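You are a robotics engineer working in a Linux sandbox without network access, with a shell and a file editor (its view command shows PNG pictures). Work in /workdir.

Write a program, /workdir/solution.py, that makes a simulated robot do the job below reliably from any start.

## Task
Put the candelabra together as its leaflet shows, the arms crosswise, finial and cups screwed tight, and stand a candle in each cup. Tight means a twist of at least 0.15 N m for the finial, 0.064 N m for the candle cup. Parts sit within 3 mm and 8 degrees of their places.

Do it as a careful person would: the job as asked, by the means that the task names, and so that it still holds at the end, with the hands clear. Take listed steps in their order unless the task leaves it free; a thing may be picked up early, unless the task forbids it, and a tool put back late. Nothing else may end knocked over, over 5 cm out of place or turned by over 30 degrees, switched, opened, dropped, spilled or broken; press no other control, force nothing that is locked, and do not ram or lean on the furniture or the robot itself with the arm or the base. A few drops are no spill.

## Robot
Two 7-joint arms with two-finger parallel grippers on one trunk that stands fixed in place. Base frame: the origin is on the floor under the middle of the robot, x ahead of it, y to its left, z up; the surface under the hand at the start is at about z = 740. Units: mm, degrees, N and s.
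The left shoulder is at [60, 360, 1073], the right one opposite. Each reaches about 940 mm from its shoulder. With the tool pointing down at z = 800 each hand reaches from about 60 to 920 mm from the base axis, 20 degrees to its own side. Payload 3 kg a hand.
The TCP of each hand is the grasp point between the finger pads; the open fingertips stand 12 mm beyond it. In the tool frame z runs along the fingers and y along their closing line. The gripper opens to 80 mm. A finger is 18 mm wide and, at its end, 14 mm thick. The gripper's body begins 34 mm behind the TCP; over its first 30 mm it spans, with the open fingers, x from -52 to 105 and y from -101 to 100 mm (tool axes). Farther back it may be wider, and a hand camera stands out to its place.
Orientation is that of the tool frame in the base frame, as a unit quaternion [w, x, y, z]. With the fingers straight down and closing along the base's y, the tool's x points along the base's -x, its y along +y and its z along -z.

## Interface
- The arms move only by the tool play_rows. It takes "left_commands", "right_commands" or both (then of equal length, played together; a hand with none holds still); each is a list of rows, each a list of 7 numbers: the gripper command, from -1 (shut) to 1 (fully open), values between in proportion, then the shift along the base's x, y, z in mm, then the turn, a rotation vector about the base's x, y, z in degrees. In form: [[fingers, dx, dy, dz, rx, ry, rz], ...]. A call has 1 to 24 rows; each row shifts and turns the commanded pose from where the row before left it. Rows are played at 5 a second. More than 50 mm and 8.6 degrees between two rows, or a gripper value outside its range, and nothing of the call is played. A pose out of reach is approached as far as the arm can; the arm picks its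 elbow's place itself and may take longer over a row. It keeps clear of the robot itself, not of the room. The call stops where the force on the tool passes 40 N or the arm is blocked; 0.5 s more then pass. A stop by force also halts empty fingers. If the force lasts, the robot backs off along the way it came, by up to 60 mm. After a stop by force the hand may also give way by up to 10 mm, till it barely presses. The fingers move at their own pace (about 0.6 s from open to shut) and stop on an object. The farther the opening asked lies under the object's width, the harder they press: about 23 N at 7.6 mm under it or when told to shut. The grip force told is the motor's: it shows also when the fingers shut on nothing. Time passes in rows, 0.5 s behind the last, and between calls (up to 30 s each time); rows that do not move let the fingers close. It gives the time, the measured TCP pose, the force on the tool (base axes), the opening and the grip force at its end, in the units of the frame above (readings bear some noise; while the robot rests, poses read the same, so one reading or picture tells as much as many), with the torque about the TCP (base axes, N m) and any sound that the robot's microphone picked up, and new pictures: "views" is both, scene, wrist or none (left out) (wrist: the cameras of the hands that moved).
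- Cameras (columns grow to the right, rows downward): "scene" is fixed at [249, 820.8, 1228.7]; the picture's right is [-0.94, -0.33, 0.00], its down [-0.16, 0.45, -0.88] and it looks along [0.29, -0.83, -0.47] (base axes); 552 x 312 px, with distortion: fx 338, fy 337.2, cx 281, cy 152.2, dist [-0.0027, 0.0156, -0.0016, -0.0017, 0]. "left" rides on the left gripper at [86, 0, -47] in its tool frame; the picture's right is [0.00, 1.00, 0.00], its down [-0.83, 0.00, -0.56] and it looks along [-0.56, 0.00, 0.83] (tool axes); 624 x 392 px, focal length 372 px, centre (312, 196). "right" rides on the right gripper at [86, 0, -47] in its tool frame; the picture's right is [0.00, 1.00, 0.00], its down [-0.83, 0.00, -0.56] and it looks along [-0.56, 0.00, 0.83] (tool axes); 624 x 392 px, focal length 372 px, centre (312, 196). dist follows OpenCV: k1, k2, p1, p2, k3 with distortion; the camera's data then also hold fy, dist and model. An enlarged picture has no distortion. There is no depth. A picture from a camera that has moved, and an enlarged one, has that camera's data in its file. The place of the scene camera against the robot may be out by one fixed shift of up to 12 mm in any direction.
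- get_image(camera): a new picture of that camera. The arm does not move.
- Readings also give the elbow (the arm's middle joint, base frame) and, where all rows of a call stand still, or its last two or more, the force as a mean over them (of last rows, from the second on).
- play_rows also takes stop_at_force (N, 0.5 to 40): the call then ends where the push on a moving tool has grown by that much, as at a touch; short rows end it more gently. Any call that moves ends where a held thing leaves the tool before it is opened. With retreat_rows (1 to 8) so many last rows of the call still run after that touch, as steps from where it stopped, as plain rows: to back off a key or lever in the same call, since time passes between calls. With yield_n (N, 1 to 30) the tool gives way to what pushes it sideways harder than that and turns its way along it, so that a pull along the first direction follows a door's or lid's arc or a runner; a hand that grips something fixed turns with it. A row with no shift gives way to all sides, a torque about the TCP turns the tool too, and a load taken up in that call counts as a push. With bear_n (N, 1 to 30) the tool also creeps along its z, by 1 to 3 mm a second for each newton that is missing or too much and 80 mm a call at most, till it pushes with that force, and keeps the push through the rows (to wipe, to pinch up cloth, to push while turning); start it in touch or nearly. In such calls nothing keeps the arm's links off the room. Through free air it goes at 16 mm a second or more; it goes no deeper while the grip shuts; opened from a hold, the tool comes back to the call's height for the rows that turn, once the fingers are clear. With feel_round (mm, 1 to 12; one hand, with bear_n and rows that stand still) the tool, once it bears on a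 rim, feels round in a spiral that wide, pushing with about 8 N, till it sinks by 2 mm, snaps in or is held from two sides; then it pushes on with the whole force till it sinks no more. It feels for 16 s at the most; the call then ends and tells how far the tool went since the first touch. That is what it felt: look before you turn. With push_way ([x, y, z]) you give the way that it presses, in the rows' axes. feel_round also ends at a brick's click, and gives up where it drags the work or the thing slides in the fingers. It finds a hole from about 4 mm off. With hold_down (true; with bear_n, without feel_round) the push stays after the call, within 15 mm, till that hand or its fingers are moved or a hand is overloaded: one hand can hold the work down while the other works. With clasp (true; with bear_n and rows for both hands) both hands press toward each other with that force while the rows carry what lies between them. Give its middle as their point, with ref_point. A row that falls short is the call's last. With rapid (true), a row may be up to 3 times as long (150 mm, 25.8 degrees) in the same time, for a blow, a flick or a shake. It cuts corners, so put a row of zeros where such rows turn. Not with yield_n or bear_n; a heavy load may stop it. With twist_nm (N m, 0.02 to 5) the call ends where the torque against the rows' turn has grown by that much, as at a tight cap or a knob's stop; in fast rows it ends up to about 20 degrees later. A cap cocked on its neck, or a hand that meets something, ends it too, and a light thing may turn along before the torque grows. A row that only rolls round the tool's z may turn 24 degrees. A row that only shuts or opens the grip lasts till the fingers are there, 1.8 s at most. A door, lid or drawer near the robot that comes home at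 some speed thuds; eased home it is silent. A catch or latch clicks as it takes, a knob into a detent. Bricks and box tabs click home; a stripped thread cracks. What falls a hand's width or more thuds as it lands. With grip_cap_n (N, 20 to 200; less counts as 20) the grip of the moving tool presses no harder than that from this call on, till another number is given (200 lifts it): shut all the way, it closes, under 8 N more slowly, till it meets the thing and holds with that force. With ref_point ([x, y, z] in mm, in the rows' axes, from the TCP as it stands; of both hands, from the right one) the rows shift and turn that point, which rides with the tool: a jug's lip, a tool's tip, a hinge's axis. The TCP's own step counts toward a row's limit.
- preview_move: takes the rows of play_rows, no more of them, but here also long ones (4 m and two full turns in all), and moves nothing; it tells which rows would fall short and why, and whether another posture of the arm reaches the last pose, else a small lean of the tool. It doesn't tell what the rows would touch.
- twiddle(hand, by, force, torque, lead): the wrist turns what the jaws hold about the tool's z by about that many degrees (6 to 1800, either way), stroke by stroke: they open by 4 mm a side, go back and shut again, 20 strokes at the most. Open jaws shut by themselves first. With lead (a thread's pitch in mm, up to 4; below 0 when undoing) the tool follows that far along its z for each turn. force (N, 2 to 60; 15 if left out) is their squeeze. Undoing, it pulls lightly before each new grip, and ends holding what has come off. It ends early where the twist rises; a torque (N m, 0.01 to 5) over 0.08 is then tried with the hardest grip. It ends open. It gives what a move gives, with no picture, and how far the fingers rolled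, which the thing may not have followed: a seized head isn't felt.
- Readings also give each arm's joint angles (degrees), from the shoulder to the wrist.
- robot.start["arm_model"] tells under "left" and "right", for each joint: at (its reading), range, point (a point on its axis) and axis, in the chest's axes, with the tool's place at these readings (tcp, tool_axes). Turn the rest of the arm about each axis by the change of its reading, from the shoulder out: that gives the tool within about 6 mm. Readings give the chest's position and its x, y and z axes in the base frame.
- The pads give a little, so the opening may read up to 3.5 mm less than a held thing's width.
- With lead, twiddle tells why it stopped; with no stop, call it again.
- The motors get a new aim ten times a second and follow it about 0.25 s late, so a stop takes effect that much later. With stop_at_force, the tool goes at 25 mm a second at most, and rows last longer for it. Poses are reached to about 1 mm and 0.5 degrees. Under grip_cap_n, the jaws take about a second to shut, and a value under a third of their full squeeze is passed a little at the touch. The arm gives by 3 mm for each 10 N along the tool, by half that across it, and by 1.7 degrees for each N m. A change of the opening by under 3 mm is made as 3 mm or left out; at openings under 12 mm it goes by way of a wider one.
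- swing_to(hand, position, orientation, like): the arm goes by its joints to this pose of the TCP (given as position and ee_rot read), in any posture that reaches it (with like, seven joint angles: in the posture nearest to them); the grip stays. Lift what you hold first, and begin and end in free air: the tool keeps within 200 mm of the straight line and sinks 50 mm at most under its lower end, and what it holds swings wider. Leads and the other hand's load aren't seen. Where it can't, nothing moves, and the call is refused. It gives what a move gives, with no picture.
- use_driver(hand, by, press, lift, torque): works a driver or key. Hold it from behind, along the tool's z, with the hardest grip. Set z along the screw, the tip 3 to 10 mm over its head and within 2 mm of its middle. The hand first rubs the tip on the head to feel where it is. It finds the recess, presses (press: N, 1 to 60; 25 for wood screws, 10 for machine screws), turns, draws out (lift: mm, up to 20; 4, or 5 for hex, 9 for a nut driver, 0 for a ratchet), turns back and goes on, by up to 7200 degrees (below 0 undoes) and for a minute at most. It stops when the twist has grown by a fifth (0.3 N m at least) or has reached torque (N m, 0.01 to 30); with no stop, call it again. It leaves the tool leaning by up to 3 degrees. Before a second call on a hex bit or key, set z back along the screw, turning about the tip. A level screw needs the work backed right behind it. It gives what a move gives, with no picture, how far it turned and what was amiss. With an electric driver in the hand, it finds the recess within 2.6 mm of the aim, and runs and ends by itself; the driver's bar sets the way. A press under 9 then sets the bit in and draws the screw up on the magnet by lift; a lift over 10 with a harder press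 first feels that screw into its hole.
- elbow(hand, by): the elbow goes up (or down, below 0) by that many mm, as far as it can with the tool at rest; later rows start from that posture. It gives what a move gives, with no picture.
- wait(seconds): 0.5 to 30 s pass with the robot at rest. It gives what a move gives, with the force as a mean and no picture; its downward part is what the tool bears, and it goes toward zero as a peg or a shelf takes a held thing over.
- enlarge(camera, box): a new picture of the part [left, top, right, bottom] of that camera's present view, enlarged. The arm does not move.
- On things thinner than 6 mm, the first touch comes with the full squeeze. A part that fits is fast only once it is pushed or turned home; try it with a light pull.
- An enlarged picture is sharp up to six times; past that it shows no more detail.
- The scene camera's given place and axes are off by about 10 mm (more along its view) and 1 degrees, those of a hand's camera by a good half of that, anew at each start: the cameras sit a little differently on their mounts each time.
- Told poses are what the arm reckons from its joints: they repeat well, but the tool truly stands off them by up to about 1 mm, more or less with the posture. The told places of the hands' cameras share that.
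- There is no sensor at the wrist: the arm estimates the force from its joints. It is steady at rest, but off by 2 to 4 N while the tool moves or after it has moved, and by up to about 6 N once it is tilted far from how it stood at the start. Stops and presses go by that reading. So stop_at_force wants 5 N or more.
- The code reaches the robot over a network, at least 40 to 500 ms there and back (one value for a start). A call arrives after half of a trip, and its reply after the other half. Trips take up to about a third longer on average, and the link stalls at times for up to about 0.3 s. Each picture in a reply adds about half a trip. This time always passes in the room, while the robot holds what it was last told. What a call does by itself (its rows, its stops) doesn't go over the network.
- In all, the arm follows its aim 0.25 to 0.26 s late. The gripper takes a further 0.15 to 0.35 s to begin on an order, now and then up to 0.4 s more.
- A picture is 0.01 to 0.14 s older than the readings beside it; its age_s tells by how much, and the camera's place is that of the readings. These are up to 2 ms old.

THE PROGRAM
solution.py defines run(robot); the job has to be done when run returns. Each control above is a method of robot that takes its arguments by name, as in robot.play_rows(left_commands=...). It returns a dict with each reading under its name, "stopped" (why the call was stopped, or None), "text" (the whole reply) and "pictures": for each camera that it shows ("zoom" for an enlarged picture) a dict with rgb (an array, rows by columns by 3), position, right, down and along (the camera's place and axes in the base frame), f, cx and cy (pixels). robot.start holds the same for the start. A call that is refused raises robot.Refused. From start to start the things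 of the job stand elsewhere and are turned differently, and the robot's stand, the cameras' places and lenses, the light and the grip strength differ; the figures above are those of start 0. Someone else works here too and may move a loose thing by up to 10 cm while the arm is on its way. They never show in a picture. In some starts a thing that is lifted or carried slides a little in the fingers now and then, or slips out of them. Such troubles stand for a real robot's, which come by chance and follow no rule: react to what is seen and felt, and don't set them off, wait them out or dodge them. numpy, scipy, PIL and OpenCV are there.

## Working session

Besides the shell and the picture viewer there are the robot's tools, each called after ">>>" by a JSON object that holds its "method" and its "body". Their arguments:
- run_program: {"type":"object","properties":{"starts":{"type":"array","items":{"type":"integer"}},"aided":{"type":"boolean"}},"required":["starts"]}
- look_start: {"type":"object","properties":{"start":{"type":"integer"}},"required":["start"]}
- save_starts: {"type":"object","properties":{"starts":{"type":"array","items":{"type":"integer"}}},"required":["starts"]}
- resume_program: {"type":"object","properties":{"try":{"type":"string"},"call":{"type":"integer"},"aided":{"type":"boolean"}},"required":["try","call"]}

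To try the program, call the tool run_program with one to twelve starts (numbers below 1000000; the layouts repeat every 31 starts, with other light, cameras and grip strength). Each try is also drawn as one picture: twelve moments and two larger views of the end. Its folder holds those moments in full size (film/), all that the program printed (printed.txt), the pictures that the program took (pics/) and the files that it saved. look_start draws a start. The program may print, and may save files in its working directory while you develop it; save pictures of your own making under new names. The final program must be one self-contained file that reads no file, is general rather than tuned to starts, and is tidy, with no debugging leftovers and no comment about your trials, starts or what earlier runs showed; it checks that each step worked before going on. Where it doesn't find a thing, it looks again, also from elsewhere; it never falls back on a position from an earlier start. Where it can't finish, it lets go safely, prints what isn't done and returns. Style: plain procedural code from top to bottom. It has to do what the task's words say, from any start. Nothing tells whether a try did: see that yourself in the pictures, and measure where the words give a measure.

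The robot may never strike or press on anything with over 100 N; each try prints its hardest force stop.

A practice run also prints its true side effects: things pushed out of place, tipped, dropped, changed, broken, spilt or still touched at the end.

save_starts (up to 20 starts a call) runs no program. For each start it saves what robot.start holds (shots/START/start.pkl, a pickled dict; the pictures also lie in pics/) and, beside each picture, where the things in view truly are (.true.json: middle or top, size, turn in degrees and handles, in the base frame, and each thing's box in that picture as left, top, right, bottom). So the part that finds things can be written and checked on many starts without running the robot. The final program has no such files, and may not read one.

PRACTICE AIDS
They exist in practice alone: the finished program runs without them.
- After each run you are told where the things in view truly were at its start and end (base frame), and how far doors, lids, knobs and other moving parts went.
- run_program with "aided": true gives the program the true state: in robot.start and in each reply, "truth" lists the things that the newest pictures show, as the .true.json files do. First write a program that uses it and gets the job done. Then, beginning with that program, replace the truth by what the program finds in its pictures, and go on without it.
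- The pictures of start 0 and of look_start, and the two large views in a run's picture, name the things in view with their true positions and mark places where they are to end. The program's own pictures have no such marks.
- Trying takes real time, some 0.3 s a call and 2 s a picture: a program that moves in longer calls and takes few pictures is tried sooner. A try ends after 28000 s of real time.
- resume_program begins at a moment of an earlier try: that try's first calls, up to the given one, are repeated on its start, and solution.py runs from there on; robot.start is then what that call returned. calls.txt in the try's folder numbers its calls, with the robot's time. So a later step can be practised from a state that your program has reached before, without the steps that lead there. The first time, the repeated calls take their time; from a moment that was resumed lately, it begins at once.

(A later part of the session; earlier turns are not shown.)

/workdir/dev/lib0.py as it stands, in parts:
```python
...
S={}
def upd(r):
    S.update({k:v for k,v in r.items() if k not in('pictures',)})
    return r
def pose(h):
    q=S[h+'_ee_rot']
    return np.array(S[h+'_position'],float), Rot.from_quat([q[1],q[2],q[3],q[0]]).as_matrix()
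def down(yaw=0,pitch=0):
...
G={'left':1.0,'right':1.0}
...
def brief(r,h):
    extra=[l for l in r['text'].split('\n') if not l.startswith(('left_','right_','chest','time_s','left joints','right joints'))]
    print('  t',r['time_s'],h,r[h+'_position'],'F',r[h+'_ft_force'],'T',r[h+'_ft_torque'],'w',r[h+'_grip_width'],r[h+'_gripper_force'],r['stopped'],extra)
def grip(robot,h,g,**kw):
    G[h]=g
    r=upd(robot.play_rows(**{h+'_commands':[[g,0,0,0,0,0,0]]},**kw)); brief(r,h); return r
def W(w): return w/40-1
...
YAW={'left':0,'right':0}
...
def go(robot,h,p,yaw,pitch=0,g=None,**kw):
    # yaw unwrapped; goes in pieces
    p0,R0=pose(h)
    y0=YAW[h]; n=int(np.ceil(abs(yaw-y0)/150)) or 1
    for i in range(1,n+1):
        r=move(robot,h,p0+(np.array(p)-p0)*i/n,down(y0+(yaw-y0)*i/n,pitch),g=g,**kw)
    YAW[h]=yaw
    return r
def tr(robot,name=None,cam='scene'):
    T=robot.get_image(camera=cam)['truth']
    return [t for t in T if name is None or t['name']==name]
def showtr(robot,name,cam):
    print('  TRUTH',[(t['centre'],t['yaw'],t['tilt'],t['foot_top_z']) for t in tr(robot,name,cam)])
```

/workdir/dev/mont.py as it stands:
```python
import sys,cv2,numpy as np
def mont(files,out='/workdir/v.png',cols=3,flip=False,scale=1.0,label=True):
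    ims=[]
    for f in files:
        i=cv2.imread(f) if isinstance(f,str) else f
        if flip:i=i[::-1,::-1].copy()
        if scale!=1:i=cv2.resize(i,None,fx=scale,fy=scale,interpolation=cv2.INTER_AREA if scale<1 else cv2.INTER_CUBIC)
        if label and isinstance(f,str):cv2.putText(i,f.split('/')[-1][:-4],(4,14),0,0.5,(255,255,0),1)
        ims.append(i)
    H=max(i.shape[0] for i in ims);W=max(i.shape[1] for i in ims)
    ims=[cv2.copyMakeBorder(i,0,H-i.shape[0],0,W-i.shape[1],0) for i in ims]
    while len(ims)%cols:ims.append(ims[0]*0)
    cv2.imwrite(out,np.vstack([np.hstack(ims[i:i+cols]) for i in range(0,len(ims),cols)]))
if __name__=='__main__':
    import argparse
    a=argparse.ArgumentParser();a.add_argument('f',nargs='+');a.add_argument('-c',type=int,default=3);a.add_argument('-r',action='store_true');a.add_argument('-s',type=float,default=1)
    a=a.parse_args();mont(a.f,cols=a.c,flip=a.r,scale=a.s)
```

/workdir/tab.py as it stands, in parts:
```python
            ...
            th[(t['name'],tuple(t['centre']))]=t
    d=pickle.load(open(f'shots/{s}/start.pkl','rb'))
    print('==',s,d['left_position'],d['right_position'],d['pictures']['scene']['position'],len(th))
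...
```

View /workdir/v.png

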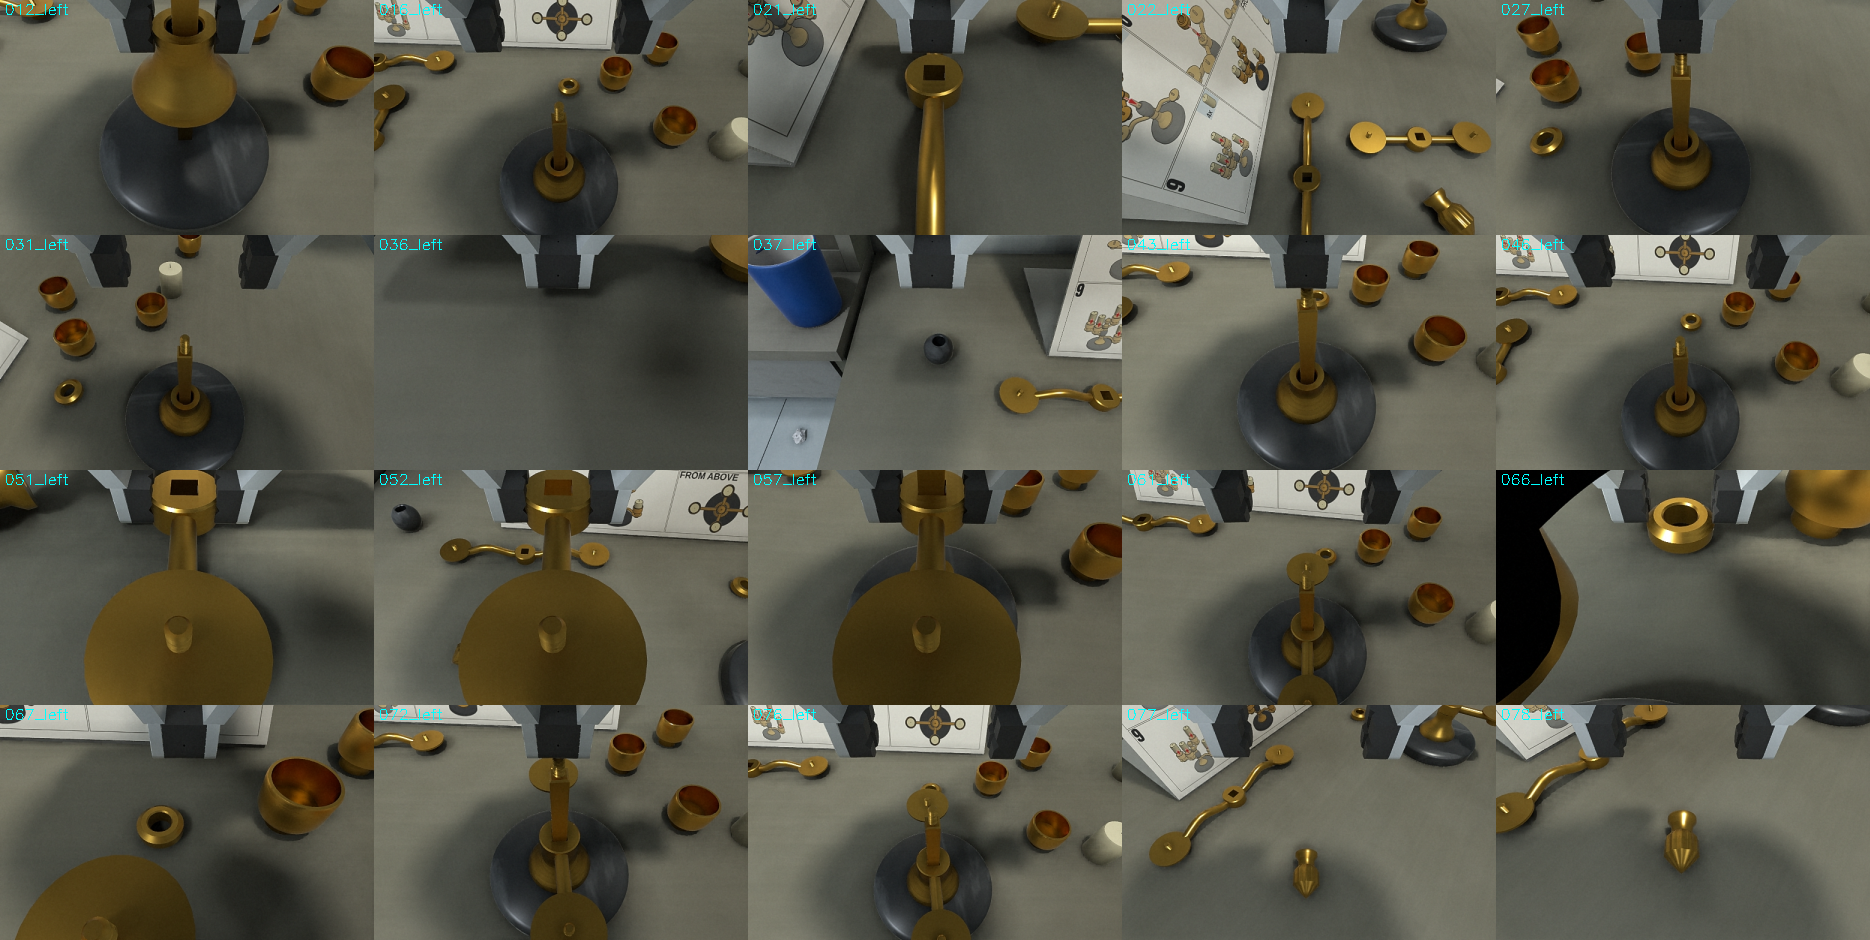

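```bash
cd /workdir; cat > dev/e6.py <<'E'
def run(robot):
    upd(robot.start); YAW['left']=-56; G['left']=W(50)
    def full(r,h): brief(r,h); print('     joints',r[h+'_joint angles'])
    h='left'
    c=np.array([624,268.]);a=np.radians(124);u=np.array([np.cos(a),np.sin(a)])
    g=c+u*4
    # camera beneath on the tip side, tilt 30; then place camera on top tilt 60
    go(robot,h,[*g,850],-56,30)
    r=go(robot,h,[*g,756],-56,30,step=20);upd(robot.wait(seconds=0.5))
    full(grip(robot,h,-1,views='both'),h)
    full(go(robot,h,[*g,900],-56,30,views='wrist'),h)
    full(go(robot,h,[480,250,900],-110,0),h)
    full(go(robot,h,[480,250,850],-110,-60,views='both'),h)
    go(robot,h,[480,250,780],-110,-60)
    full(go(robot,h,[480,250,760],-110,-60,stop_at_force=6,step=3,views='wrist'),h)
    grip(robot,h,W(50)); 
    go(robot,h,[480,250,860],-110,-60)
    go(robot,h,[480,250,860],0,0,views='wrist')
    t=tr(robot,'finial',h)[0];print(t)
    xy=t['centre'][:2]
    go(robot,h,[*xy,772],0,0);upd(robot.wait(seconds=0.5))
    full(grip(robot,h,-1,views='wrist'),h)
    go(robot,h,[*xy,940],0,0,views='wrist')
    go(robot,h,[585,-59,940],0,0)
    go(robot,h,[585,-59,922],0,0,views='wrist');upd(robot.wait(seconds=0.5))
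    full(go(robot,h,[585,-59,900],0,0,stop_at_force=6,step=2,views='wrist'),h)
    showtr(robot,'finial',h)
    r=upd(robot.twiddle(hand=h,by=180,lead=1.0));full(r,h);showtr(robot,'finial',h)
    for k in range(3):
        r=upd(robot.twiddle(hand=h,by=1800,lead=1.0,torque=0.2));full(r,h);showtr(robot,'finial',h);showtr(robot,'candelabra foot','scene')
    go(robot,h,[585,-59,990],0,0,views='wrist')
    go(robot,h,[450,350,1000],0,0)
    h='right'
    go(robot,h,[609,-378,900],0,0,g=W(65)); go(robot,h,[609,-378,775],0,0);upd(robot.wait(seconds=0.5))
    full(grip(robot,h,-1,views='wrist'),h)
    go(robot,h,[609,-378,900],0,0,views='wrist')
    go(robot,h,[521.3,-200,900],0,0)
    go(robot,h,[521.3,-65.7,900],0,0)
    go(robot,h,[521.3,-65.7,860],0,0,views='wrist');upd(robot.wait(seconds=0.5))
    full(go(robot,h,[521.3,-65.7,840],0,0,stop_at_force=6,step=2,views='wrist'),h)
    showtr(robot,'candle cup',h)
    r=upd(robot.twiddle(hand=h,by=45,lead=0.8));full(r,h);showtr(robot,'candle cup',h)
    r=upd(robot.twiddle(hand=h,by=90,lead=0.8));full(r,h);showtr(robot,'candle cup',h)
E
cat dev/lib0.py dev/e6.py > solution.py
```

```text
(no output)
```

>>> {"method": "resume_program", "body": {"try": "runs/008_start1", "call": 64, "aided": true}}

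```text
start 1: the program ran to its end; ended at 331 s after 50 calls; force stops 2, the hardest at 40 N; side effects: cb finial is still touched; picture: runs/009_start1/film.png
truly, at the start (base frame, mm): candelabra foot middle [585.0, -59.0, 813.0], turned -85.0 degrees; bell cover middle [415.0, 210.0, 758.0], turned -14.0 degrees; long arm middle [770.0, 230.0, 752.0], turned -90.0 degrees; black bead middle [749.0, 428.0, 758.0], turned 143.0 degrees; short arm middle [632.0, 178.0, 751.0], turned 1.0 degrees; collar middle [724.0, -72.0, 746.0], turned -10.0 degrees; votive candle middle [765.0, -362.0, 763.0], turned 138.0 degrees; votive candle middle [717.0, -479.0, 763.0], turned -37.0 degrees; votive candle middle [628.0, -263.0, 763.0], turned -25.0 degrees; votive candle middle [783.0, -497.0, 763.0], turned 104.0 degrees; finial middle [624.0, 268.0, 753.0], turned -56.0 degrees; candle cup middle [609.0, -378.0, 759.0], turned 122.0 degrees; candle cup middle [645.0, -196.0, 759.0], turned 77.0 degrees; candle cup middle [791.0, -216.0, 759.0], turned 38.0 degrees; candle cup middle [733.0, -137.0, 759.0], turned -128.0 degrees; candelabra leaflet middle [913.0, 63.0, 873.0], turned -92.0 degrees
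truly, at the end (base frame, mm): candelabra foot middle [450.0, 351.0, 895.0], turned 31.0 degrees; bell cover middle [450.0, 352.0, 861.0], turned 101.0 degrees; long arm middle [770.0, 230.0, 752.0], turned -90.0 degrees; black bead middle [829.0, 423.0, 758.0], turned 139.0 degrees; short arm middle [450.0, 351.0, 890.0], turned 122.0 degrees; collar middle [724.0, -55.0, 746.0], turned -22.0 degrees; votive candle middle [765.0, -362.0, 763.0], turned 138.0 degrees; votive candle middle [717.0, -479.0, 763.0], turned -37.0 degrees; votive candle middle [628.0, -263.0, 763.0], turned -25.0 degrees; votive candle middle [783.0, -497.0, 763.0], turned 104.0 degrees; finial middle [450.0, 350.0, 979.0], turned -167.0 degrees; candle cup middle [522.0, -66.0, 759.0], turned 77.0 degrees; candle cup middle [645.0, -196.0, 759.0], turned 77.0 degrees; candle cup middle [791.0, -216.0, 759.0], turned 38.0 degrees; candle cup middle [733.0, -140.0, 759.0], turned -128.0 degrees; candelabra leaflet middle [917.0, 62.0, 873.0], turned -92.0 degrees
4.8, -59.0, 912.4] F [-1.2, -1.7, 1.3] T [-0.01, -0.22, 0.1] w 40.7 0.0 None ['stops so far: 2, the hardest at 40 N', 'fingers rolled: 890.0', 'strokes: 6']
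     joints [-0.8, 42.3, 47.6, 96.8, -37.2, 57.2, -190.5]
  TRUTH [([585.0, -59.0, 897.0], 4.0, 0, [873.0, 922.0])]
  TRUTH [([585.0, -59.0, 813.0], -85.0, 0, [740.0, 885.0])]
  t 297.5 left [584.6, -59.1, 911.5] F [1.0, -0.4, 0.3] T [0.02, 0.01, 0.11] w 40.7 0.1 the twist at the wrist rose to the torque asked for ['stops so far: 2, the hardest at 40 N', 'fingers rolled: 286.0', 'strokes: 4', 'stopped: the twist at the wrist rose to the torque asked for']
     joints [15.4, 34.4, 27.0, 98.1, -20.2, 51.8, -78.5]
  TRUTH [([585.0, -59.0, 896.0], 65.0, 0, [872.0, 921.0])]
  TRUTH [([585.0, -59.0, 813.0], -95.0, 0, [740.0, 885.0])]
  t 311.4 right [608.8, -378.4, 775.6] F [0.9, -1.5, 0.7] T [0.06, 0.12, -0.04] w 43.0 31.0 None ['stops so far: 2, the hardest at 40 N']
  t 311.4 right [608.8, -378.4, 775.6] F [0.9, -1.5, 0.7] T [0.06, 0.12, -0.04] w 43.0 31.0 None ['stops so far: 2, the hardest at 40 N']
     joints [-0.9, 30.8, -0.9, 125.9, 1.6, 23.1, -3.1]
  t 320.5 right [521.9, -65.9, 839.8] F [-0.2, -1.1, 1.8] T [-0.02, -0.26, -0.1] w 43.0 31.1 None ['stops so far: 2, the hardest at 40 N']
     joints [22.3, 22.1, 9.7, 127.7, -7.2, 30.8, 37.5]
  TRUTH [([522.0, -66.0, 824.0], 122.0, 0, [804.0, 843.0]), ([645.0, -196.0, 759.0], 77.0, 0, [740.0, 779.0]), ([791.0, -216.0, 759.0], 38.0, 0, [740.0, 779.0]), ([733.0, -140.0, 759.0], -128.0, 0, [740.0, 779.0])]
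  t 326.4 right [521.8, -65.5, 839.5] F [0.5, -1.6, 1.9] T [-0.04, -0.05, -0.09] w 65.2 0.0 None ['stops so far: 2, the hardest at 40 N', 'fingers rolled: 45.0', 'strokes: 1']
     joints [30.6, 21.8, 1.8, 127.7, -1.0, 30.5, 77.9]
  TRUTH [([522.0, -66.0, 759.0], 77.0, 0, [740.0, 779.0]), ([645.0, -196.0, 759.0], 77.0, 0, [740.0, 779.0]), ([791.0, -216.0, 759.0], 38.0, 0, [740.0, 779.0]), ([733.0, -140.0, 759.0], -128.0, 0, [740.0, 779.0])]
  t 331.0 right [522.1, -65.6, 839.5] F [0.0, -0.8, 0.7] T [-0.08, 0.02, -0.08] w 0.0 15.8 the jaws are shut, and hold nothing ['stops so far: 2, the hardest at 40 N', 'fingers rolled: 0.0', 'strokes: 0', 'stopped: the jaws are shut, and hold nothing']
     joints [30.5, 21.9, 1.8, 127.6, -0.9, 30.8, 77.8]
  TRUTH [([522.0, -66.0, 759.0], 77.0, 0, [740.0, 779.0]), ([645.0, -196.0, 759.0], 77.0, 0, [740.0, 779.0]), ([791.0, -216.0, 759.0], 38.0, 0, [740.0, 779.0]), ([733.0, -140.0, 759.0], -128.0, 0, [740.0, 779.0])]
```

```bash
cd /workdir/runs/009*; pwd; cut -c1-420 printed.txt|head -22; tail -1 calls.txt; python3 ../../dev/mont.py -r -c 5 -s 0.6 $(ls pics/*left.png pics/*right.png | sort| tail -25)
```

```text
/workdir/runs/009_start1
  t 98.4 left [621.8, 271.7, 755.3] F [-0.6, -3.4, 2.6] T [0.44, -0.12, 0.18] w 26.2 31.0 None ['stops so far: 2, the hardest at 40 N']
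  t 98.4 left [621.8, 271.7, 755.3] F [-0.6, -3.4, 2.6] T [0.44, -0.12, 0.18] w 26.2 31.0 None ['stops so far: 2, the hardest at 40 N']
     joints [-30.2, 44.1, 38.9, 127.0, 41.4, -0.2, -101.3]
  t 99.8 left [622.0, 271.6, 900.4] F [-1.4, -1.2, -0.2] T [0.3, -0.13, 0.17] w 26.2 31.2 None ['stops so far: 2, the hardest at 40 N']
     joints [-29.5, 17.8, 37.9, 133.1, 43.0, 17.8, -90.3]
  t 102.0 left [479.1, 250.2, 899.7] F [1.7, -0.7, -0.6] T [0.06, 0.02, 0.04] w 26.2 31.2 None ['stops so far: 2, the hardest at 40 N']
     joints [-20.2, -2.0, 35.2, 150.3, 2.4, 30.9, -97.2]
  t 105.0 left [480.1, 250.5, 850.2] F [1.3, 0.3, -2.6] T [0.08, 0.26, 0.22] w 26.2 30.8 None ['stops so far: 2, the hardest at 40 N']
     joints [0.2, 23.3, 34.2, 137.0, -73.1, 78.3, -20.3]
stopped stopped in row 6 (left hand): the force on the tool changed by as much as was asked; the commanded pose now lies on the row's line, as far along as the tool got
  t 108.6 left [479.6, 250.3, 768.9] F [1.4, -0.7, -0.2] T [-0.17, 0.26, 0.26] w 26.2 31.0 stopped in row 6 (left hand): the force on the tool changed by as much as was asked; the commanded pose now lies on the row's line, as far along as the tool got ['stops so far: 2, the hardest at 40 N', "stopped in row 6 (left hand): the force on the tool changed by as much as was asked; the commanded pose now lies on the row's 
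     joints [3.1, 37.6, 30.0, 131.4, -80.1, 80.0, -12.9]
  t 109.8 left [479.8, 250.2, 769.0] F [1.6, -0.7, -0.5] T [-0.13, 0.28, 0.39] w 50.3 0.0 None ['stops so far: 2, the hardest at 40 N']
{'name': 'finial', 'centre': [480.0, 252.0, 764.0], 'size': [27.0, 27.0, 49.0], 'yaw': -110.0, 'tilt': 0, 'foot_top_z': [740.0, 789.0]}
  t 118.9 left [479.4, 252.5, 772.2] F [0.6, 0.0, 0.3] T [-0.07, 0.04, 0.05] w 25.9 31.1 None ['stops so far: 2, the hardest at 40 N']
  t 118.9 left [479.4, 252.5, 772.2] F [0.6, 0.0, 0.3] T [-0.07, 0.04, 0.05] w 25.9 31.1 None ['stops so far: 2, the hardest at 40 N']
     joints [-12.7, 22.9, 20.7, 146.2, -32.3, 14.6, 37.5]
stopped stopped in row 6 (left hand): the force on the tool changed by as much as was asked; the commanded pose now lies on the row's line, as far along as the tool got
  t 126.6 left [585.3, -58.6, 917.1] F [0.6, -0.9, 2.8] T [-0.01, -0.15, 0.19] w 25.9 31.1 stopped in row 6 (left hand): the force on the tool changed by as much as was asked; the commanded pose now lies on the row's line, as far along as the tool got ['stops so far: 2, the hardest at 40 N', "stopped in row 6 (left hand): the force on the tool changed by as much as was asked; the commanded pose now lies on the row's 
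     joints [6.3, 37.7, 38.2, 96.8, -27.5, 55.3, 54.8]
  TRUTH [([587.0, -59.0, 910.0], -109.0, 0, [885.0, 934.0])]
  t 134.8 left [586.0, -58.5, 916.7] F [0.3, -1.0, 0.8] T [0.06, -0.01, 0.15] w 41.2 0.1 None ['stops so far: 2, the hardest at 40 N', 'fingers rolled: 180.0', 'strokes: 2']
114 331.1 s get_image
```

View /workdir/v.png

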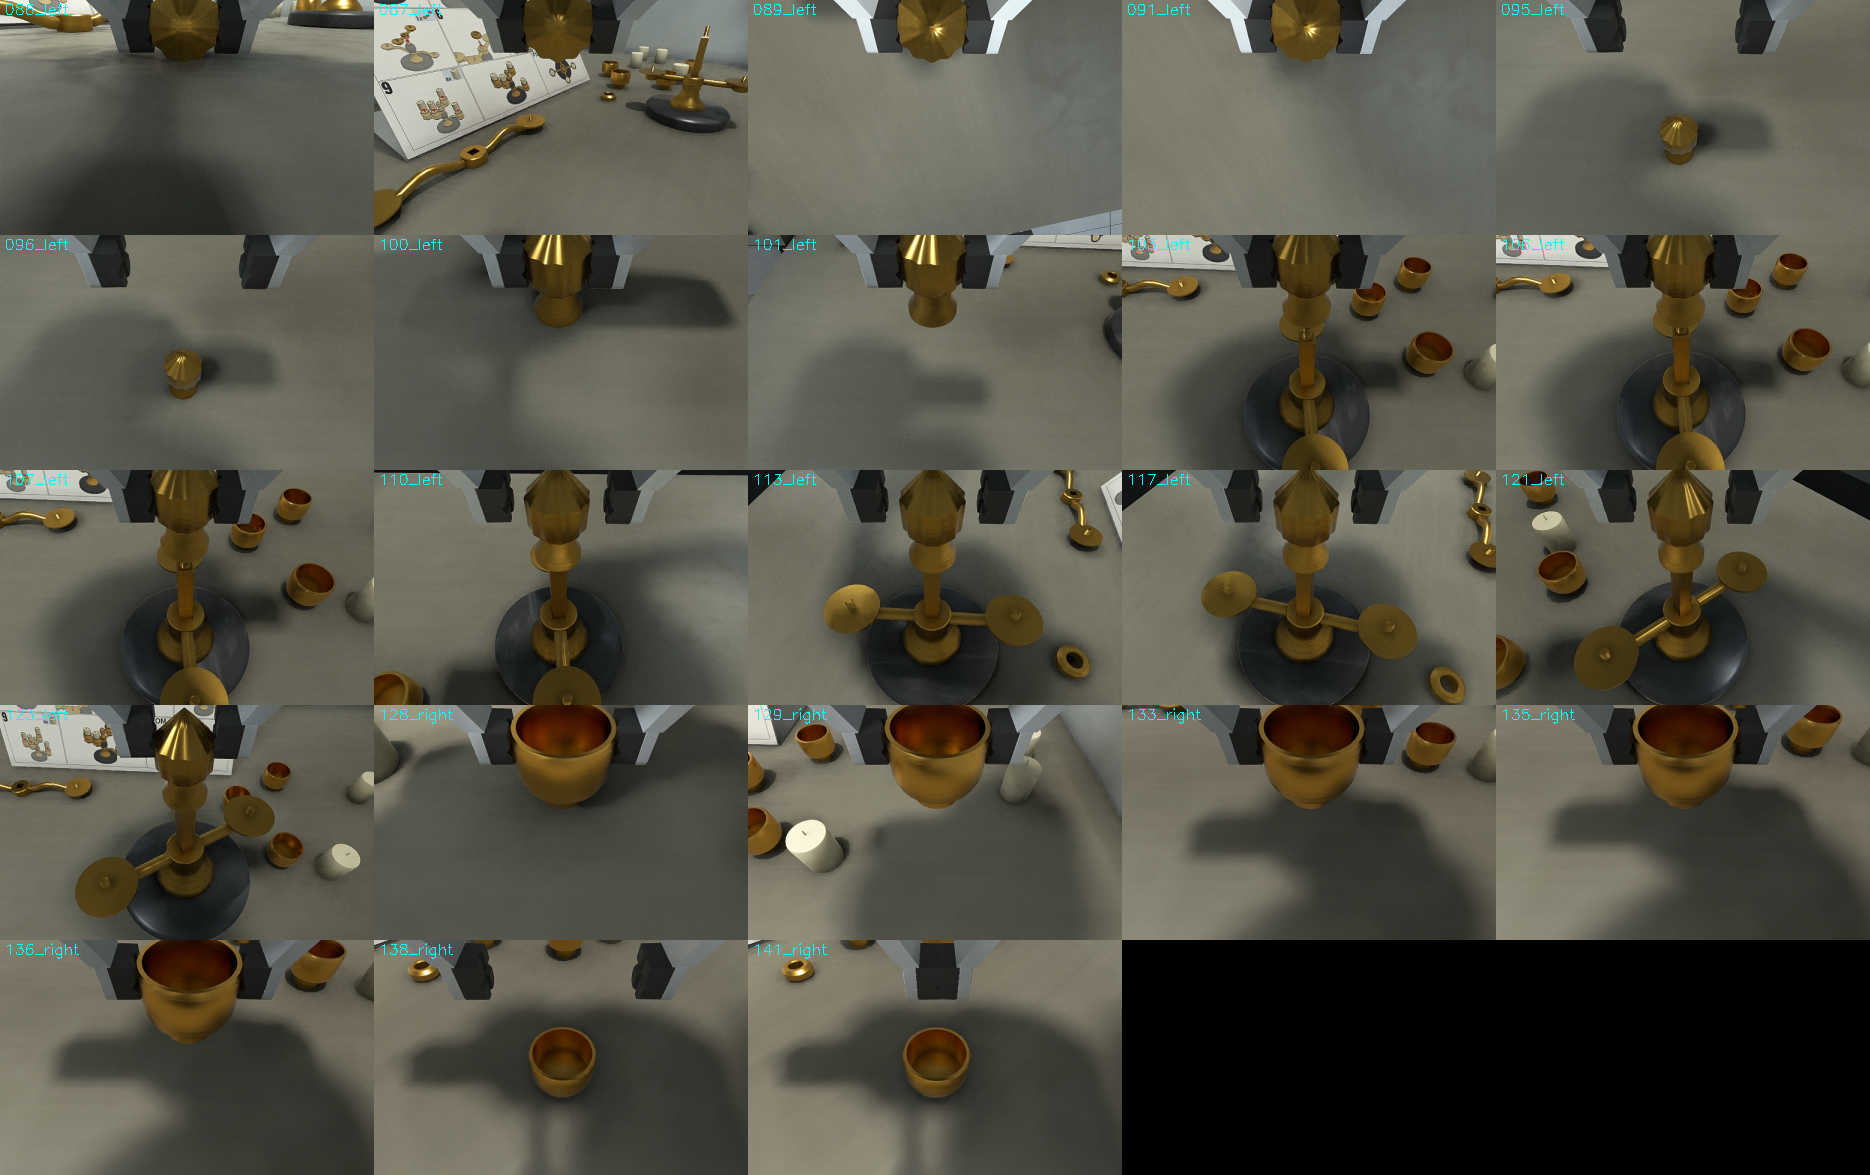

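```bash
cd /workdir/runs/009*; cut -c1-300 printed.txt|sed -n 22,32p; grep twiddle calls.txt
```

```text
  t 134.8 left [586.0, -58.5, 916.7] F [0.3, -1.0, 0.8] T [0.06, -0.01, 0.15] w 41.2 0.1 None ['stops so far: 2, the hardest at 40 N', 'fingers rolled: 180.0', 'strokes: 2']
     joints [-3.8, 44.7, 51.9, 95.7, -39.4, 59.8, -119.0]
  TRUTH [([585.0, -59.0, 902.0], 71.0, 0, [878.0, 927.0])]
  t 198.5 left [584.9, -58.9, 914.1] F [0.5, -0.3, 0.3] T [0.11, -0.01, 0.05] w 40.7 0.0 None ['stops so far: 2, the hardest at 40 N', 'fingers rolled: 980.0', 'strokes: 6']
     joints [-3.4, 44.9, 51.8, 95.7, -40.5, 60.1, -199.0]
  TRUTH [([585.0, -59.0, 900.0], 174.0, 0, [875.0, 924.0])]
  TRUTH [([585.0, -59.0, 813.0], -85.0, 0, [740.0, 885.0])]
  t 261.4 left [584.8, -59.0, 912.4] F [-1.2, -1.7, 1.3] T [-0.01, -0.22, 0.1] w 40.7 0.0 None ['stops so far: 2, the hardest at 40 N', 'fingers rolled: 890.0', 'strokes: 6']
     joints [-0.8, 42.3, 47.6, 96.8, -37.2, 57.2, -190.5]
  TRUTH [([585.0, -59.0, 897.0], 4.0, 0, [873.0, 922.0])]
  TRUTH [([585.0, -59.0, 813.0], -85.0, 0, [740.0, 885.0])]
87 134.8 s twiddle
89 198.5 s twiddle
92 261.4 s twiddle
95 297.5 s twiddle
111 326.4 s twiddle
113 331.0 s twiddle
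```

```bash
cd /workdir; cat > ortho.py <<'E'
import pickle,numpy as np,cv2,sys
from lay import things
def ortho(pic,z=740,sc=4):
    X,Y=np.meshgrid(np.arange(1250,150,-sc),np.arange(850,-850,-sc),indexing='ij')
    d=np.stack([X,Y,np.full(X.shape,z)],-1)-pic['position']
    zz=d@pic['along'];u=pic['cx']+pic['f']*(d@pic['right'])/zz;v=pic['cy']+pic['f']*(d@pic['down'])/zz
    u[zz<10]=-10
    return cv2.remap(pic['rgb'][...,::-1],u.astype('f4'),v.astype('f4'),1)
T=[]
for s in map(int,sys.argv[1:]):
    d=pickle.load(open(f'shots/{s}/start.pkl','rb'))['pictures']
    a=ortho(d['scene'])
    for h in('left','right'):
        p=dict(d[h]);p['rgb']=p['rgb'].copy();p['rgb'][300:,60:210]=0;p['rgb'][300:,440:590]=0
        b=ortho(p);m=b.sum(2)>0;a[m]=b[m]
    a=cv2.convertScaleAbs(a,alpha=1.4)
    for y in range(-800,801,100): cv2.line(a,((850-y)//4,0),((850-y)//4,275 if y%600==0 else 8),(0,255,255),1)
    for x in range(200,1201,100): cv2.line(a,(0,(1250-x)//4),(425 if x in(300,1100) else 8,(1250-x)//4),(0,255,255),1)
    cv2.putText(a,str(s),(5,265),0,0.6,(0,255,0))
    T.append(a)
cv2.imwrite('v.png',np.vstack([np.hstack(T[i:i+4]) for i in range(0,len(T),4)]))
E
python3 ortho.py 0 31 62 1 2 3 8 12 21 22 24 26 13 16 27 7
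```

```text
(no output)
```

View /workdir/v.png

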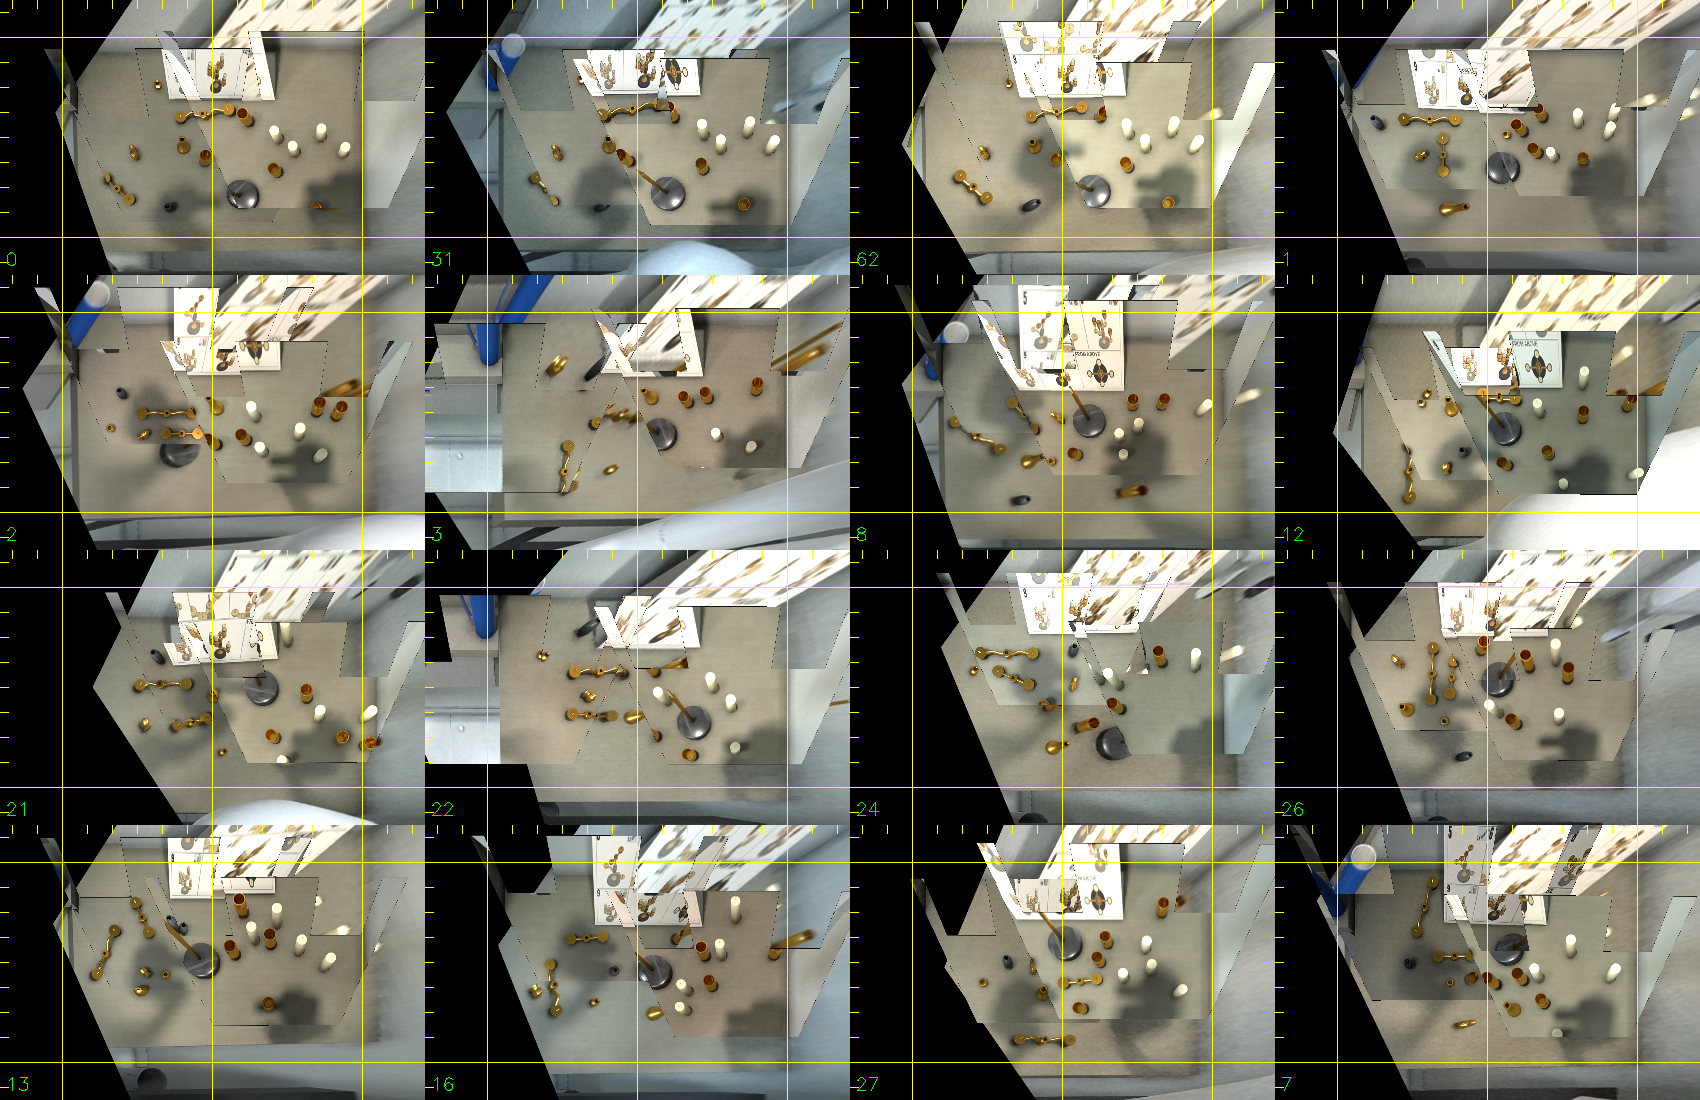

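```bash
cd /workdir; cat > dev/e7.py <<'E'
def run(robot):
    upd(robot.start); YAW['left']=-56; G['left']=W(50)
    def full(r,h): brief(r,h)
    go(robot,'left',[450,400,1000],0,0)
    h='right'
    go(robot,h,[609,-378,900],0,0,g=W(65)); go(robot,h,[609,-378,777],0,0);upd(robot.wait(seconds=0.5))
    full(grip(robot,h,-1),h)
    go(robot,h,[609,-378,900],0,0)
    go(robot,h,[521.3,-200,900],50,0)
    go(robot,h,[521.3,-65.7,900],50,0)
    go(robot,h,[521.3,-65.7,862],50,0,views='wrist');upd(robot.wait(seconds=0.5))
    go(robot,h,[521.3,-65.7,840],50,0,stop_at_force=6,step=2,views='wrist')
    def cup():
        T=tr(robot,None,'scene')
        return [(t['name'][-4:],t['centre'],t['yaw'],t['tilt'],t['foot_top_z'][0]) for t in T if (t['name']=='candle cup' and t['centre'][0]<560) or 'foot' in t['name']]
    def ex(r): return [l for l in r['text'].split('\n') if not l.startswith(('left_','right_','chest','time_s','left joints','right joints','stops so'))]
    print(S[h+'_position'],cup())
    for k in range(22):
        r=upd(robot.play_rows(right_commands=[[-1,0,0,0,0,0,0]]))
        t0=r[h+'_ft_torque'][2];R0=pose(h)[1]
        r=upd(robot.play_rows(right_commands=[[-1,0,0,-0.02,0,0,-10]]*10,twist_nm=0.15))
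        a=np.degrees(Rot.from_matrix(pose(h)[1]@R0.T).as_rotvec()[2])
        print(k,r['time_s'],r[h+'_position'],round(a,1),'Tz',t0,r[h+'_ft_torque'][2],'F',r[h+'_ft_force'],r[h+'_grip_width'],ex(r),cup())
        if r['stopped']: break
        r=upd(robot.play_rows(right_commands=[[W(54),0,0,0,0,0,0]]))
        r=upd(robot.play_rows(right_commands=[[W(54),0,0,0,0,0,20]]*5))
    for k in range(25):
        r=upd(robot.play_rows(right_commands=[[-1,0,0,0,0,0,-2]]+[[-1,0,0,0,0,0,0]]*4))
        a=np.degrees(Rot.from_matrix(pose(h)[1]@R0.T).as_rotvec()[2])
        print(k,round(a,1),'Tz',r[h+'_ft_torque'][2],'F',r[h+'_ft_force'],ex(r),cup())
        if a<-115:break
    r=upd(robot.play_rows(right_commands=[[W(54),0,0,0,0,0,0]]));G[h]=W(54)
    p,R=pose(h);YAW[h]=50+a
    go(robot,h,[*p[:2],960],YAW[h])
    go(robot,h,[600,-400,960],0)
    r=go(robot,h,[600,-700,960],0,stop_at_force=5,step=5);brief(r,h)
    go(robot,h,[600,-400,960],0,views='wrist')
E
cat dev/lib0.py dev/e7.py > solution.py
```

```text
(no output)
```

>>> {"method": "resume_program", "body": {"try": "runs/008_start1", "call": 64, "aided": true}}

```text
start 1: the program ran to its end; ended at 194 s after 90 calls; force stops 0; side effects: none; picture: runs/010_start1/film.png
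truly, at the start (base frame, mm): candelabra foot middle [585.0, -59.0, 813.0], turned -85.0 degrees; bell cover middle [415.0, 210.0, 758.0], turned -14.0 degrees; long arm middle [770.0, 230.0, 752.0], turned -90.0 degrees; black bead middle [749.0, 428.0, 758.0], turned 143.0 degrees; short arm middle [632.0, 178.0, 751.0], turned 1.0 degrees; collar middle [724.0, -72.0, 746.0], turned -10.0 degrees; votive candle middle [765.0, -362.0, 763.0], turned 138.0 degrees; votive candle middle [717.0, -479.0, 763.0], turned -37.0 degrees; votive candle middle [628.0, -263.0, 763.0], turned -25.0 degrees; votive candle middle [783.0, -497.0, 763.0], turned 104.0 degrees; finial middle [624.0, 268.0, 753.0], turned -56.0 degrees; candle cup middle [609.0, -378.0, 759.0], turned 122.0 degrees; candle cup middle [645.0, -196.0, 759.0], turned 77.0 degrees; candle cup middle [791.0, -216.0, 759.0], turned 38.0 degrees; candle cup middle [733.0, -137.0, 759.0], turned -128.0 degrees; candelabra leaflet middle [913.0, 63.0, 873.0], turned -92.0 degrees
truly, at the end (base frame, mm): candelabra foot middle [585.0, -59.0, 813.0], turned -84.0 degrees; bell cover middle [585.0, -59.0, 778.0], turned -15.0 degrees; long arm middle [770.0, 230.0, 752.0], turned -90.0 degrees; black bead middle [829.0, 423.0, 758.0], turned 139.0 degrees; short arm middle [585.0, -59.0, 809.0], turned 6.0 degrees; collar middle [724.0, -55.0, 746.0], turned -22.0 degrees; votive candle middle [765.0, -362.0, 763.0], turned 138.0 degrees; votive candle middle [717.0, -479.0, 763.0], turned -37.0 degrees; votive candle middle [628.0, -263.0, 763.0], turned -25.0 degrees; votive candle middle [783.0, -497.0, 763.0], turned 104.0 degrees; finial middle [624.0, 268.0, 753.0], turned -56.0 degrees; candle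 cup middle [519.0, -64.0, 828.0], turned 36.0 degrees; candle cup middle [645.0, -196.0, 759.0], turned 77.0 degrees; candle cup middle [791.0, -216.0, 759.0], turned 38.0 degrees; candle cup middle [733.0, -140.0, 759.0], turned -128.0 degrees
up', [520.0, -65.0, 828.0], 63.0, 5, 807.0)]
12 -58.5 Tz -0.07 F [0.4, -1.1, -0.1] [] [('foot', [585.0, -59.0, 813.0], -85.0, 0, 740.0), (' cup', [520.0, -65.0, 828.0], 60.0, 5, 807.0)]
13 -60.5 Tz -0.09 F [-0.5, 0.7, 4.5] [] [('foot', [585.0, -59.0, 812.0], -85.0, 0, 740.0), (' cup', [520.0, -65.0, 828.0], 58.0, 5, 807.0)]
14 -62.4 Tz -0.1 F [-1.2, -1.0, 0.4] [] [('foot', [585.0, -59.0, 813.0], -85.0, 0, 740.0), (' cup', [520.0, -65.0, 828.0], 56.0, 5, 807.0)]
15 -64.5 Tz -0.08 F [-3.5, -0.2, 2.5] [] [('foot', [585.0, -59.0, 812.0], -85.0, 0, 740.0), (' cup', [520.0, -65.0, 828.0], 54.0, 5, 807.0)]
16 -66.5 Tz 0.0 F [-0.1, -1.8, 4.2] [] [('foot', [585.0, -59.0, 812.0], -85.0, 0, 740.0), (' cup', [520.0, -65.0, 828.0], 52.0, 5, 807.0)]
17 -68.5 Tz -0.02 F [-2.4, -0.3, 3.7] [] [('foot', [585.0, -59.0, 812.0], -85.0, 0, 740.0), (' cup', [520.0, -65.0, 828.0], 50.0, 5, 807.0)]
18 -70.3 Tz 0.03 F [-2.6, -0.8, 4.2] [] [('foot', [585.0, -59.0, 812.0], -85.0, 0, 740.0), (' cup', [520.0, -65.0, 828.0], 49.0, 5, 807.0)]
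19 -72.6 Tz 0.05 F [-0.6, -0.5, 4.2] [] [('foot', [585.0, -59.0, 812.0], -84.0, 0, 740.0), (' cup', [520.0, -65.0, 828.0], 46.0, 5, 807.0)]
20 -74.5 Tz 0.02 F [-1.4, 0.0, 4.3] [] [('foot', [585.0, -59.0, 812.0], -84.0, 0, 740.0), (' cup', [520.0, -65.0, 828.0], 44.0, 5, 807.0)]
21 -76.5 Tz -0.01 F [-1.6, -0.3, 5.0] [] [('foot', [585.0, -59.0, 812.0], -84.0, 0, 740.0), (' cup', [520.0, -64.0, 828.0], 43.0, 5, 807.0)]
22 -78.4 Tz -0.01 F [-1.4, 0.6, 3.7] [] [('foot', [585.0, -59.0, 812.0], -84.0, 0, 740.0), (' cup', [520.0, -64.0, 828.0], 41.0, 5, 807.0)]
23 -80.3 Tz -0.01 F [-2.5, 1.2, 4.7] [] [('foot', [585.0, -59.0, 812.0], -84.0, 0, 740.0), (' cup', [520.0, -64.0, 829.0], 39.0, 5, 807.0)]
24 -82.6 Tz 0.01 F [-1.4, 0.8, 2.8] [] [('foot', [585.0, -59.0, 812.0], -84.0, 0, 740.0), (' cup', [520.0, -64.0, 829.0], 36.0, 5, 807.0)]
stopped stopped in row 23 (right hand): the force on the tool changed by as much as was asked; the commanded pose now lies on the row's line, as far along as the tool got
  t 192.9 right [600.2, -499.8, 959.3] F [-1.0, 0.4, 0.6] T [-0.08, -0.02, -0.12] w 54.2 0.2 stopped in row 23 (right hand): the force on the tool changed by as much as was asked; the commanded pose now lies on the row's line, as far along as the tool got ['stops so far: 2, the hardest at 40 N', "stopped in row 23 (right hand): the force on the tool changed by as much as was asked; the commanded pose now lies on the row's line, as far along as the tool got"]
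```

```bash
cd /workdir/runs/010*; pwd; cut -c1-330 printed.txt|head -32
```

```text
/workdir/runs/010_start1
  t 99.5 right [608.2, -378.2, 777.5] F [-0.8, -0.8, -0.7] T [-0.16, 0.0, -0.09] w 43.0 30.6 None ['stops so far: 2, the hardest at 40 N']
  t 99.5 right [608.2, -378.2, 777.5] F [-0.8, -0.8, -0.7] T [-0.16, 0.0, -0.09] w 43.0 30.6 None ['stops so far: 2, the hardest at 40 N']
stopped stopped in row 9 (right hand): the force on the tool changed by as much as was asked; the commanded pose now lies on the row's line, as far along as the tool got
[520.6, -65.9, 850.8] [('foot', [585.0, -59.0, 813.0], -85.0, 0, 740.0), (' cup', [521.0, -65.0, 833.0], 172.0, 0, 813.0)]
0 112.3 [520.8, -66.1, 851.8] -100.1 Tz -0.06 -0.12 F [-0.6, 0.0, -1.9] 43.0 [] [('foot', [585.0, -59.0, 813.0], -85.0, 0, 740.0), (' cup', [521.0, -67.0, 834.0], 72.0, 0, 814.0)]
1 119.5 [521.2, -65.3, 852.6] -100.2 Tz -0.01 -0.12 F [0.8, -0.1, 2.3] 41.9 [] [('foot', [585.0, -59.0, 812.0], -85.0, 0, 740.0), (' cup', [520.0, -64.0, 831.0], -32.0, 4, 809.0)]
2 127.5 [521.0, -64.7, 852.4] -100.2 Tz -0.03 -0.17 F [-0.1, 0.1, 3.5] 42.6 [] [('foot', [585.0, -59.0, 812.0], -85.0, 0, 740.0), (' cup', [520.0, -63.0, 830.0], -134.0, 5, 808.0)]
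3 134.4 [521.2, -65.3, 852.6] -100.2 Tz 0.01 0.07 F [-0.4, 0.0, 2.8] 42.4 [] [('foot', [585.0, -59.0, 812.0], -85.0, 0, 740.0), (' cup', [520.0, -64.0, 830.0], 122.0, 4, 809.0)]
4 140.7 [521.3, -65.4, 852.4] -32.9 Tz -0.25 -0.16 F [0.1, 0.9, 0.4] 42.1 ['stopped in row 4 (right hand): the torque grew by the amount asked; the commanded pose is now the measured one'] [('foot', [585.0, -59.0, 813.0], -85.0, 0, 740.0), (' cup', [520.0, -66.0, 828.0], 86.0, 4, 807.0)]
0 -34.3 Tz -0.14 F [0.5, 0.1, 1.0] [] [('foot', [585.0, -59.0, 813.0], -85.0, 0, 740.0), (' cup', [520.0, -66.0, 828.0], 84.0, 4, 807.0)]
1 -36.3 Tz -0.03 F [1.1, 0.0, 0.5] [] [('foot', [585.0, -59.0, 813.0], -85.0, 0, 740.0), (' cup', [520.0, -66.0, 828.0], 82.0, 4, 807.0)]
2 -38.5 Tz 0.01 F [-0.3, 0.2, 0.8] [] [('foot', [585.0, -59.0, 813.0], -85.0, 0, 740.0), (' cup', [520.0, -66.0, 828.0], 80.0, 4, 807.0)]
3 -40.4 Tz 0.01 F [-1.4, -1.9, 1.2] [] [('foot', [585.0, -59.0, 812.0], -85.0, 0, 740.0), (' cup', [520.0, -66.0, 828.0], 78.0, 4, 807.0)]
4 -42.7 Tz 0.02 F [-1.3, -0.5, 0.3] [] [('foot', [585.0, -59.0, 813.0], -85.0, 0, 740.0), (' cup', [520.0, -66.0, 828.0], 76.0, 4, 807.0)]
5 -44.3 Tz -0.04 F [-0.3, -0.5, -0.3] [] [('foot', [585.0, -59.0, 813.0], -85.0, 0, 740.0), (' cup', [520.0, -66.0, 828.0], 74.0, 4, 807.0)]
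6 -46.4 Tz -0.03 F [-2.5, -1.7, 3.1] [] [('foot', [585.0, -59.0, 812.0], -85.0, 0, 740.0), (' cup', [520.0, -65.0, 828.0], 72.0, 4, 807.0)]
7 -48.4 Tz 0.02 F [-0.1, -0.5, 3.2] [] [('foot', [585.0, -59.0, 812.0], -85.0, 0, 740.0), (' cup', [520.0, -66.0, 828.0], 70.0, 4, 807.0)]
8 -50.5 Tz 0.02 F [-0.5, -0.6, 1.2] [] [('foot', [585.0, -59.0, 813.0], -85.0, 0, 740.0), (' cup', [520.0, -65.0, 828.0], 68.0, 5, 807.0)]
9 -52.3 Tz -0.05 F [-0.6, 0.1, 2.1] [] [('foot', [585.0, -59.0, 813.0], -85.0, 0, 740.0), (' cup', [520.0, -65.0, 828.0], 66.0, 5, 807.0)]
10 -54.5 Tz -0.06 F [2.6, 0.0, 2.8] [] [('foot', [585.0, -59.0, 813.0], -85.0, 0, 740.0), (' cup', [520.0, -66.0, 828.0], 64.0, 5, 807.0)]
11 -56.2 Tz -0.01 F [1.1, -1.9, 1.5] [] [('foot', [585.0, -59.0, 813.0], -85.0, 0, 740.0), (' cup', [520.0, -65.0, 828.0], 63.0, 5, 807.0)]
12 -58.5 Tz -0.07 F [0.4, -1.1, -0.1] [] [('foot', [585.0, -59.0, 813.0], -85.0, 0, 740.0), (' cup', [520.0, -65.0, 828.0], 60.0, 5, 807.0)]
13 -60.5 Tz -0.09 F [-0.5, 0.7, 4.5] [] [('foot', [585.0, -59.0, 812.0], -85.0, 0, 740.0), (' cup', [520.0, -65.0, 828.0], 58.0, 5, 807.0)]
14 -62.4 Tz -0.1 F [-1.2, -1.0, 0.4] [] [('foot', [585.0, -59.0, 813.0], -85.0, 0, 740.0), (' cup', [520.0, -65.0, 828.0], 56.0, 5, 807.0)]
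15 -64.5 Tz -0.08 F [-3.5, -0.2, 2.5] [] [('foot', [585.0, -59.0, 812.0], -85.0, 0, 740.0), (' cup', [520.0, -65.0, 828.0], 54.0, 5, 807.0)]
16 -66.5 Tz 0.0 F [-0.1, -1.8, 4.2] [] [('foot', [585.0, -59.0, 812.0], -85.0, 0, 740.0), (' cup', [520.0, -65.0, 828.0], 52.0, 5, 807.0)]
17 -68.5 Tz -0.02 F [-2.4, -0.3, 3.7] [] [('foot', [585.0, -59.0, 812.0], -85.0, 0, 740.0), (' cup', [520.0, -65.0, 828.0], 50.0, 5, 807.0)]
18 -70.3 Tz 0.03 F [-2.6, -0.8, 4.2] [] [('foot', [585.0, -59.0, 812.0], -85.0, 0, 740.0), (' cup', [520.0, -65.0, 828.0], 49.0, 5, 807.0)]
19 -72.6 Tz 0.05 F [-0.6, -0.5, 4.2] [] [('foot', [585.0, -59.0, 812.0], -84.0, 0, 740.0), (' cup', [520.0, -65.0, 828.0], 46.0, 5, 807.0)]
20 -74.5 Tz 0.02 F [-1.4, 0.0, 4.3] [] [('foot', [585.0, -59.0, 812.0], -84.0, 0, 740.0), (' cup', [520.0, -65.0, 828.0], 44.0, 5, 807.0)]
21 -76.5 Tz -0.01 F [-1.6, -0.3, 5.0] [] [('foot', [585.0, -59.0, 812.0], -84.0, 0, 740.0), (' cup', [520.0, -64.0, 828.0], 43.0, 5, 807.0)]
22 -78.4 Tz -0.01 F [-1.4, 0.6, 3.7] [] [('foot', [585.0, -59.0, 812.0], -84.0, 0, 740.0), (' cup', [520.0, -64.0, 828.0], 41.0, 5, 807.0)]
```

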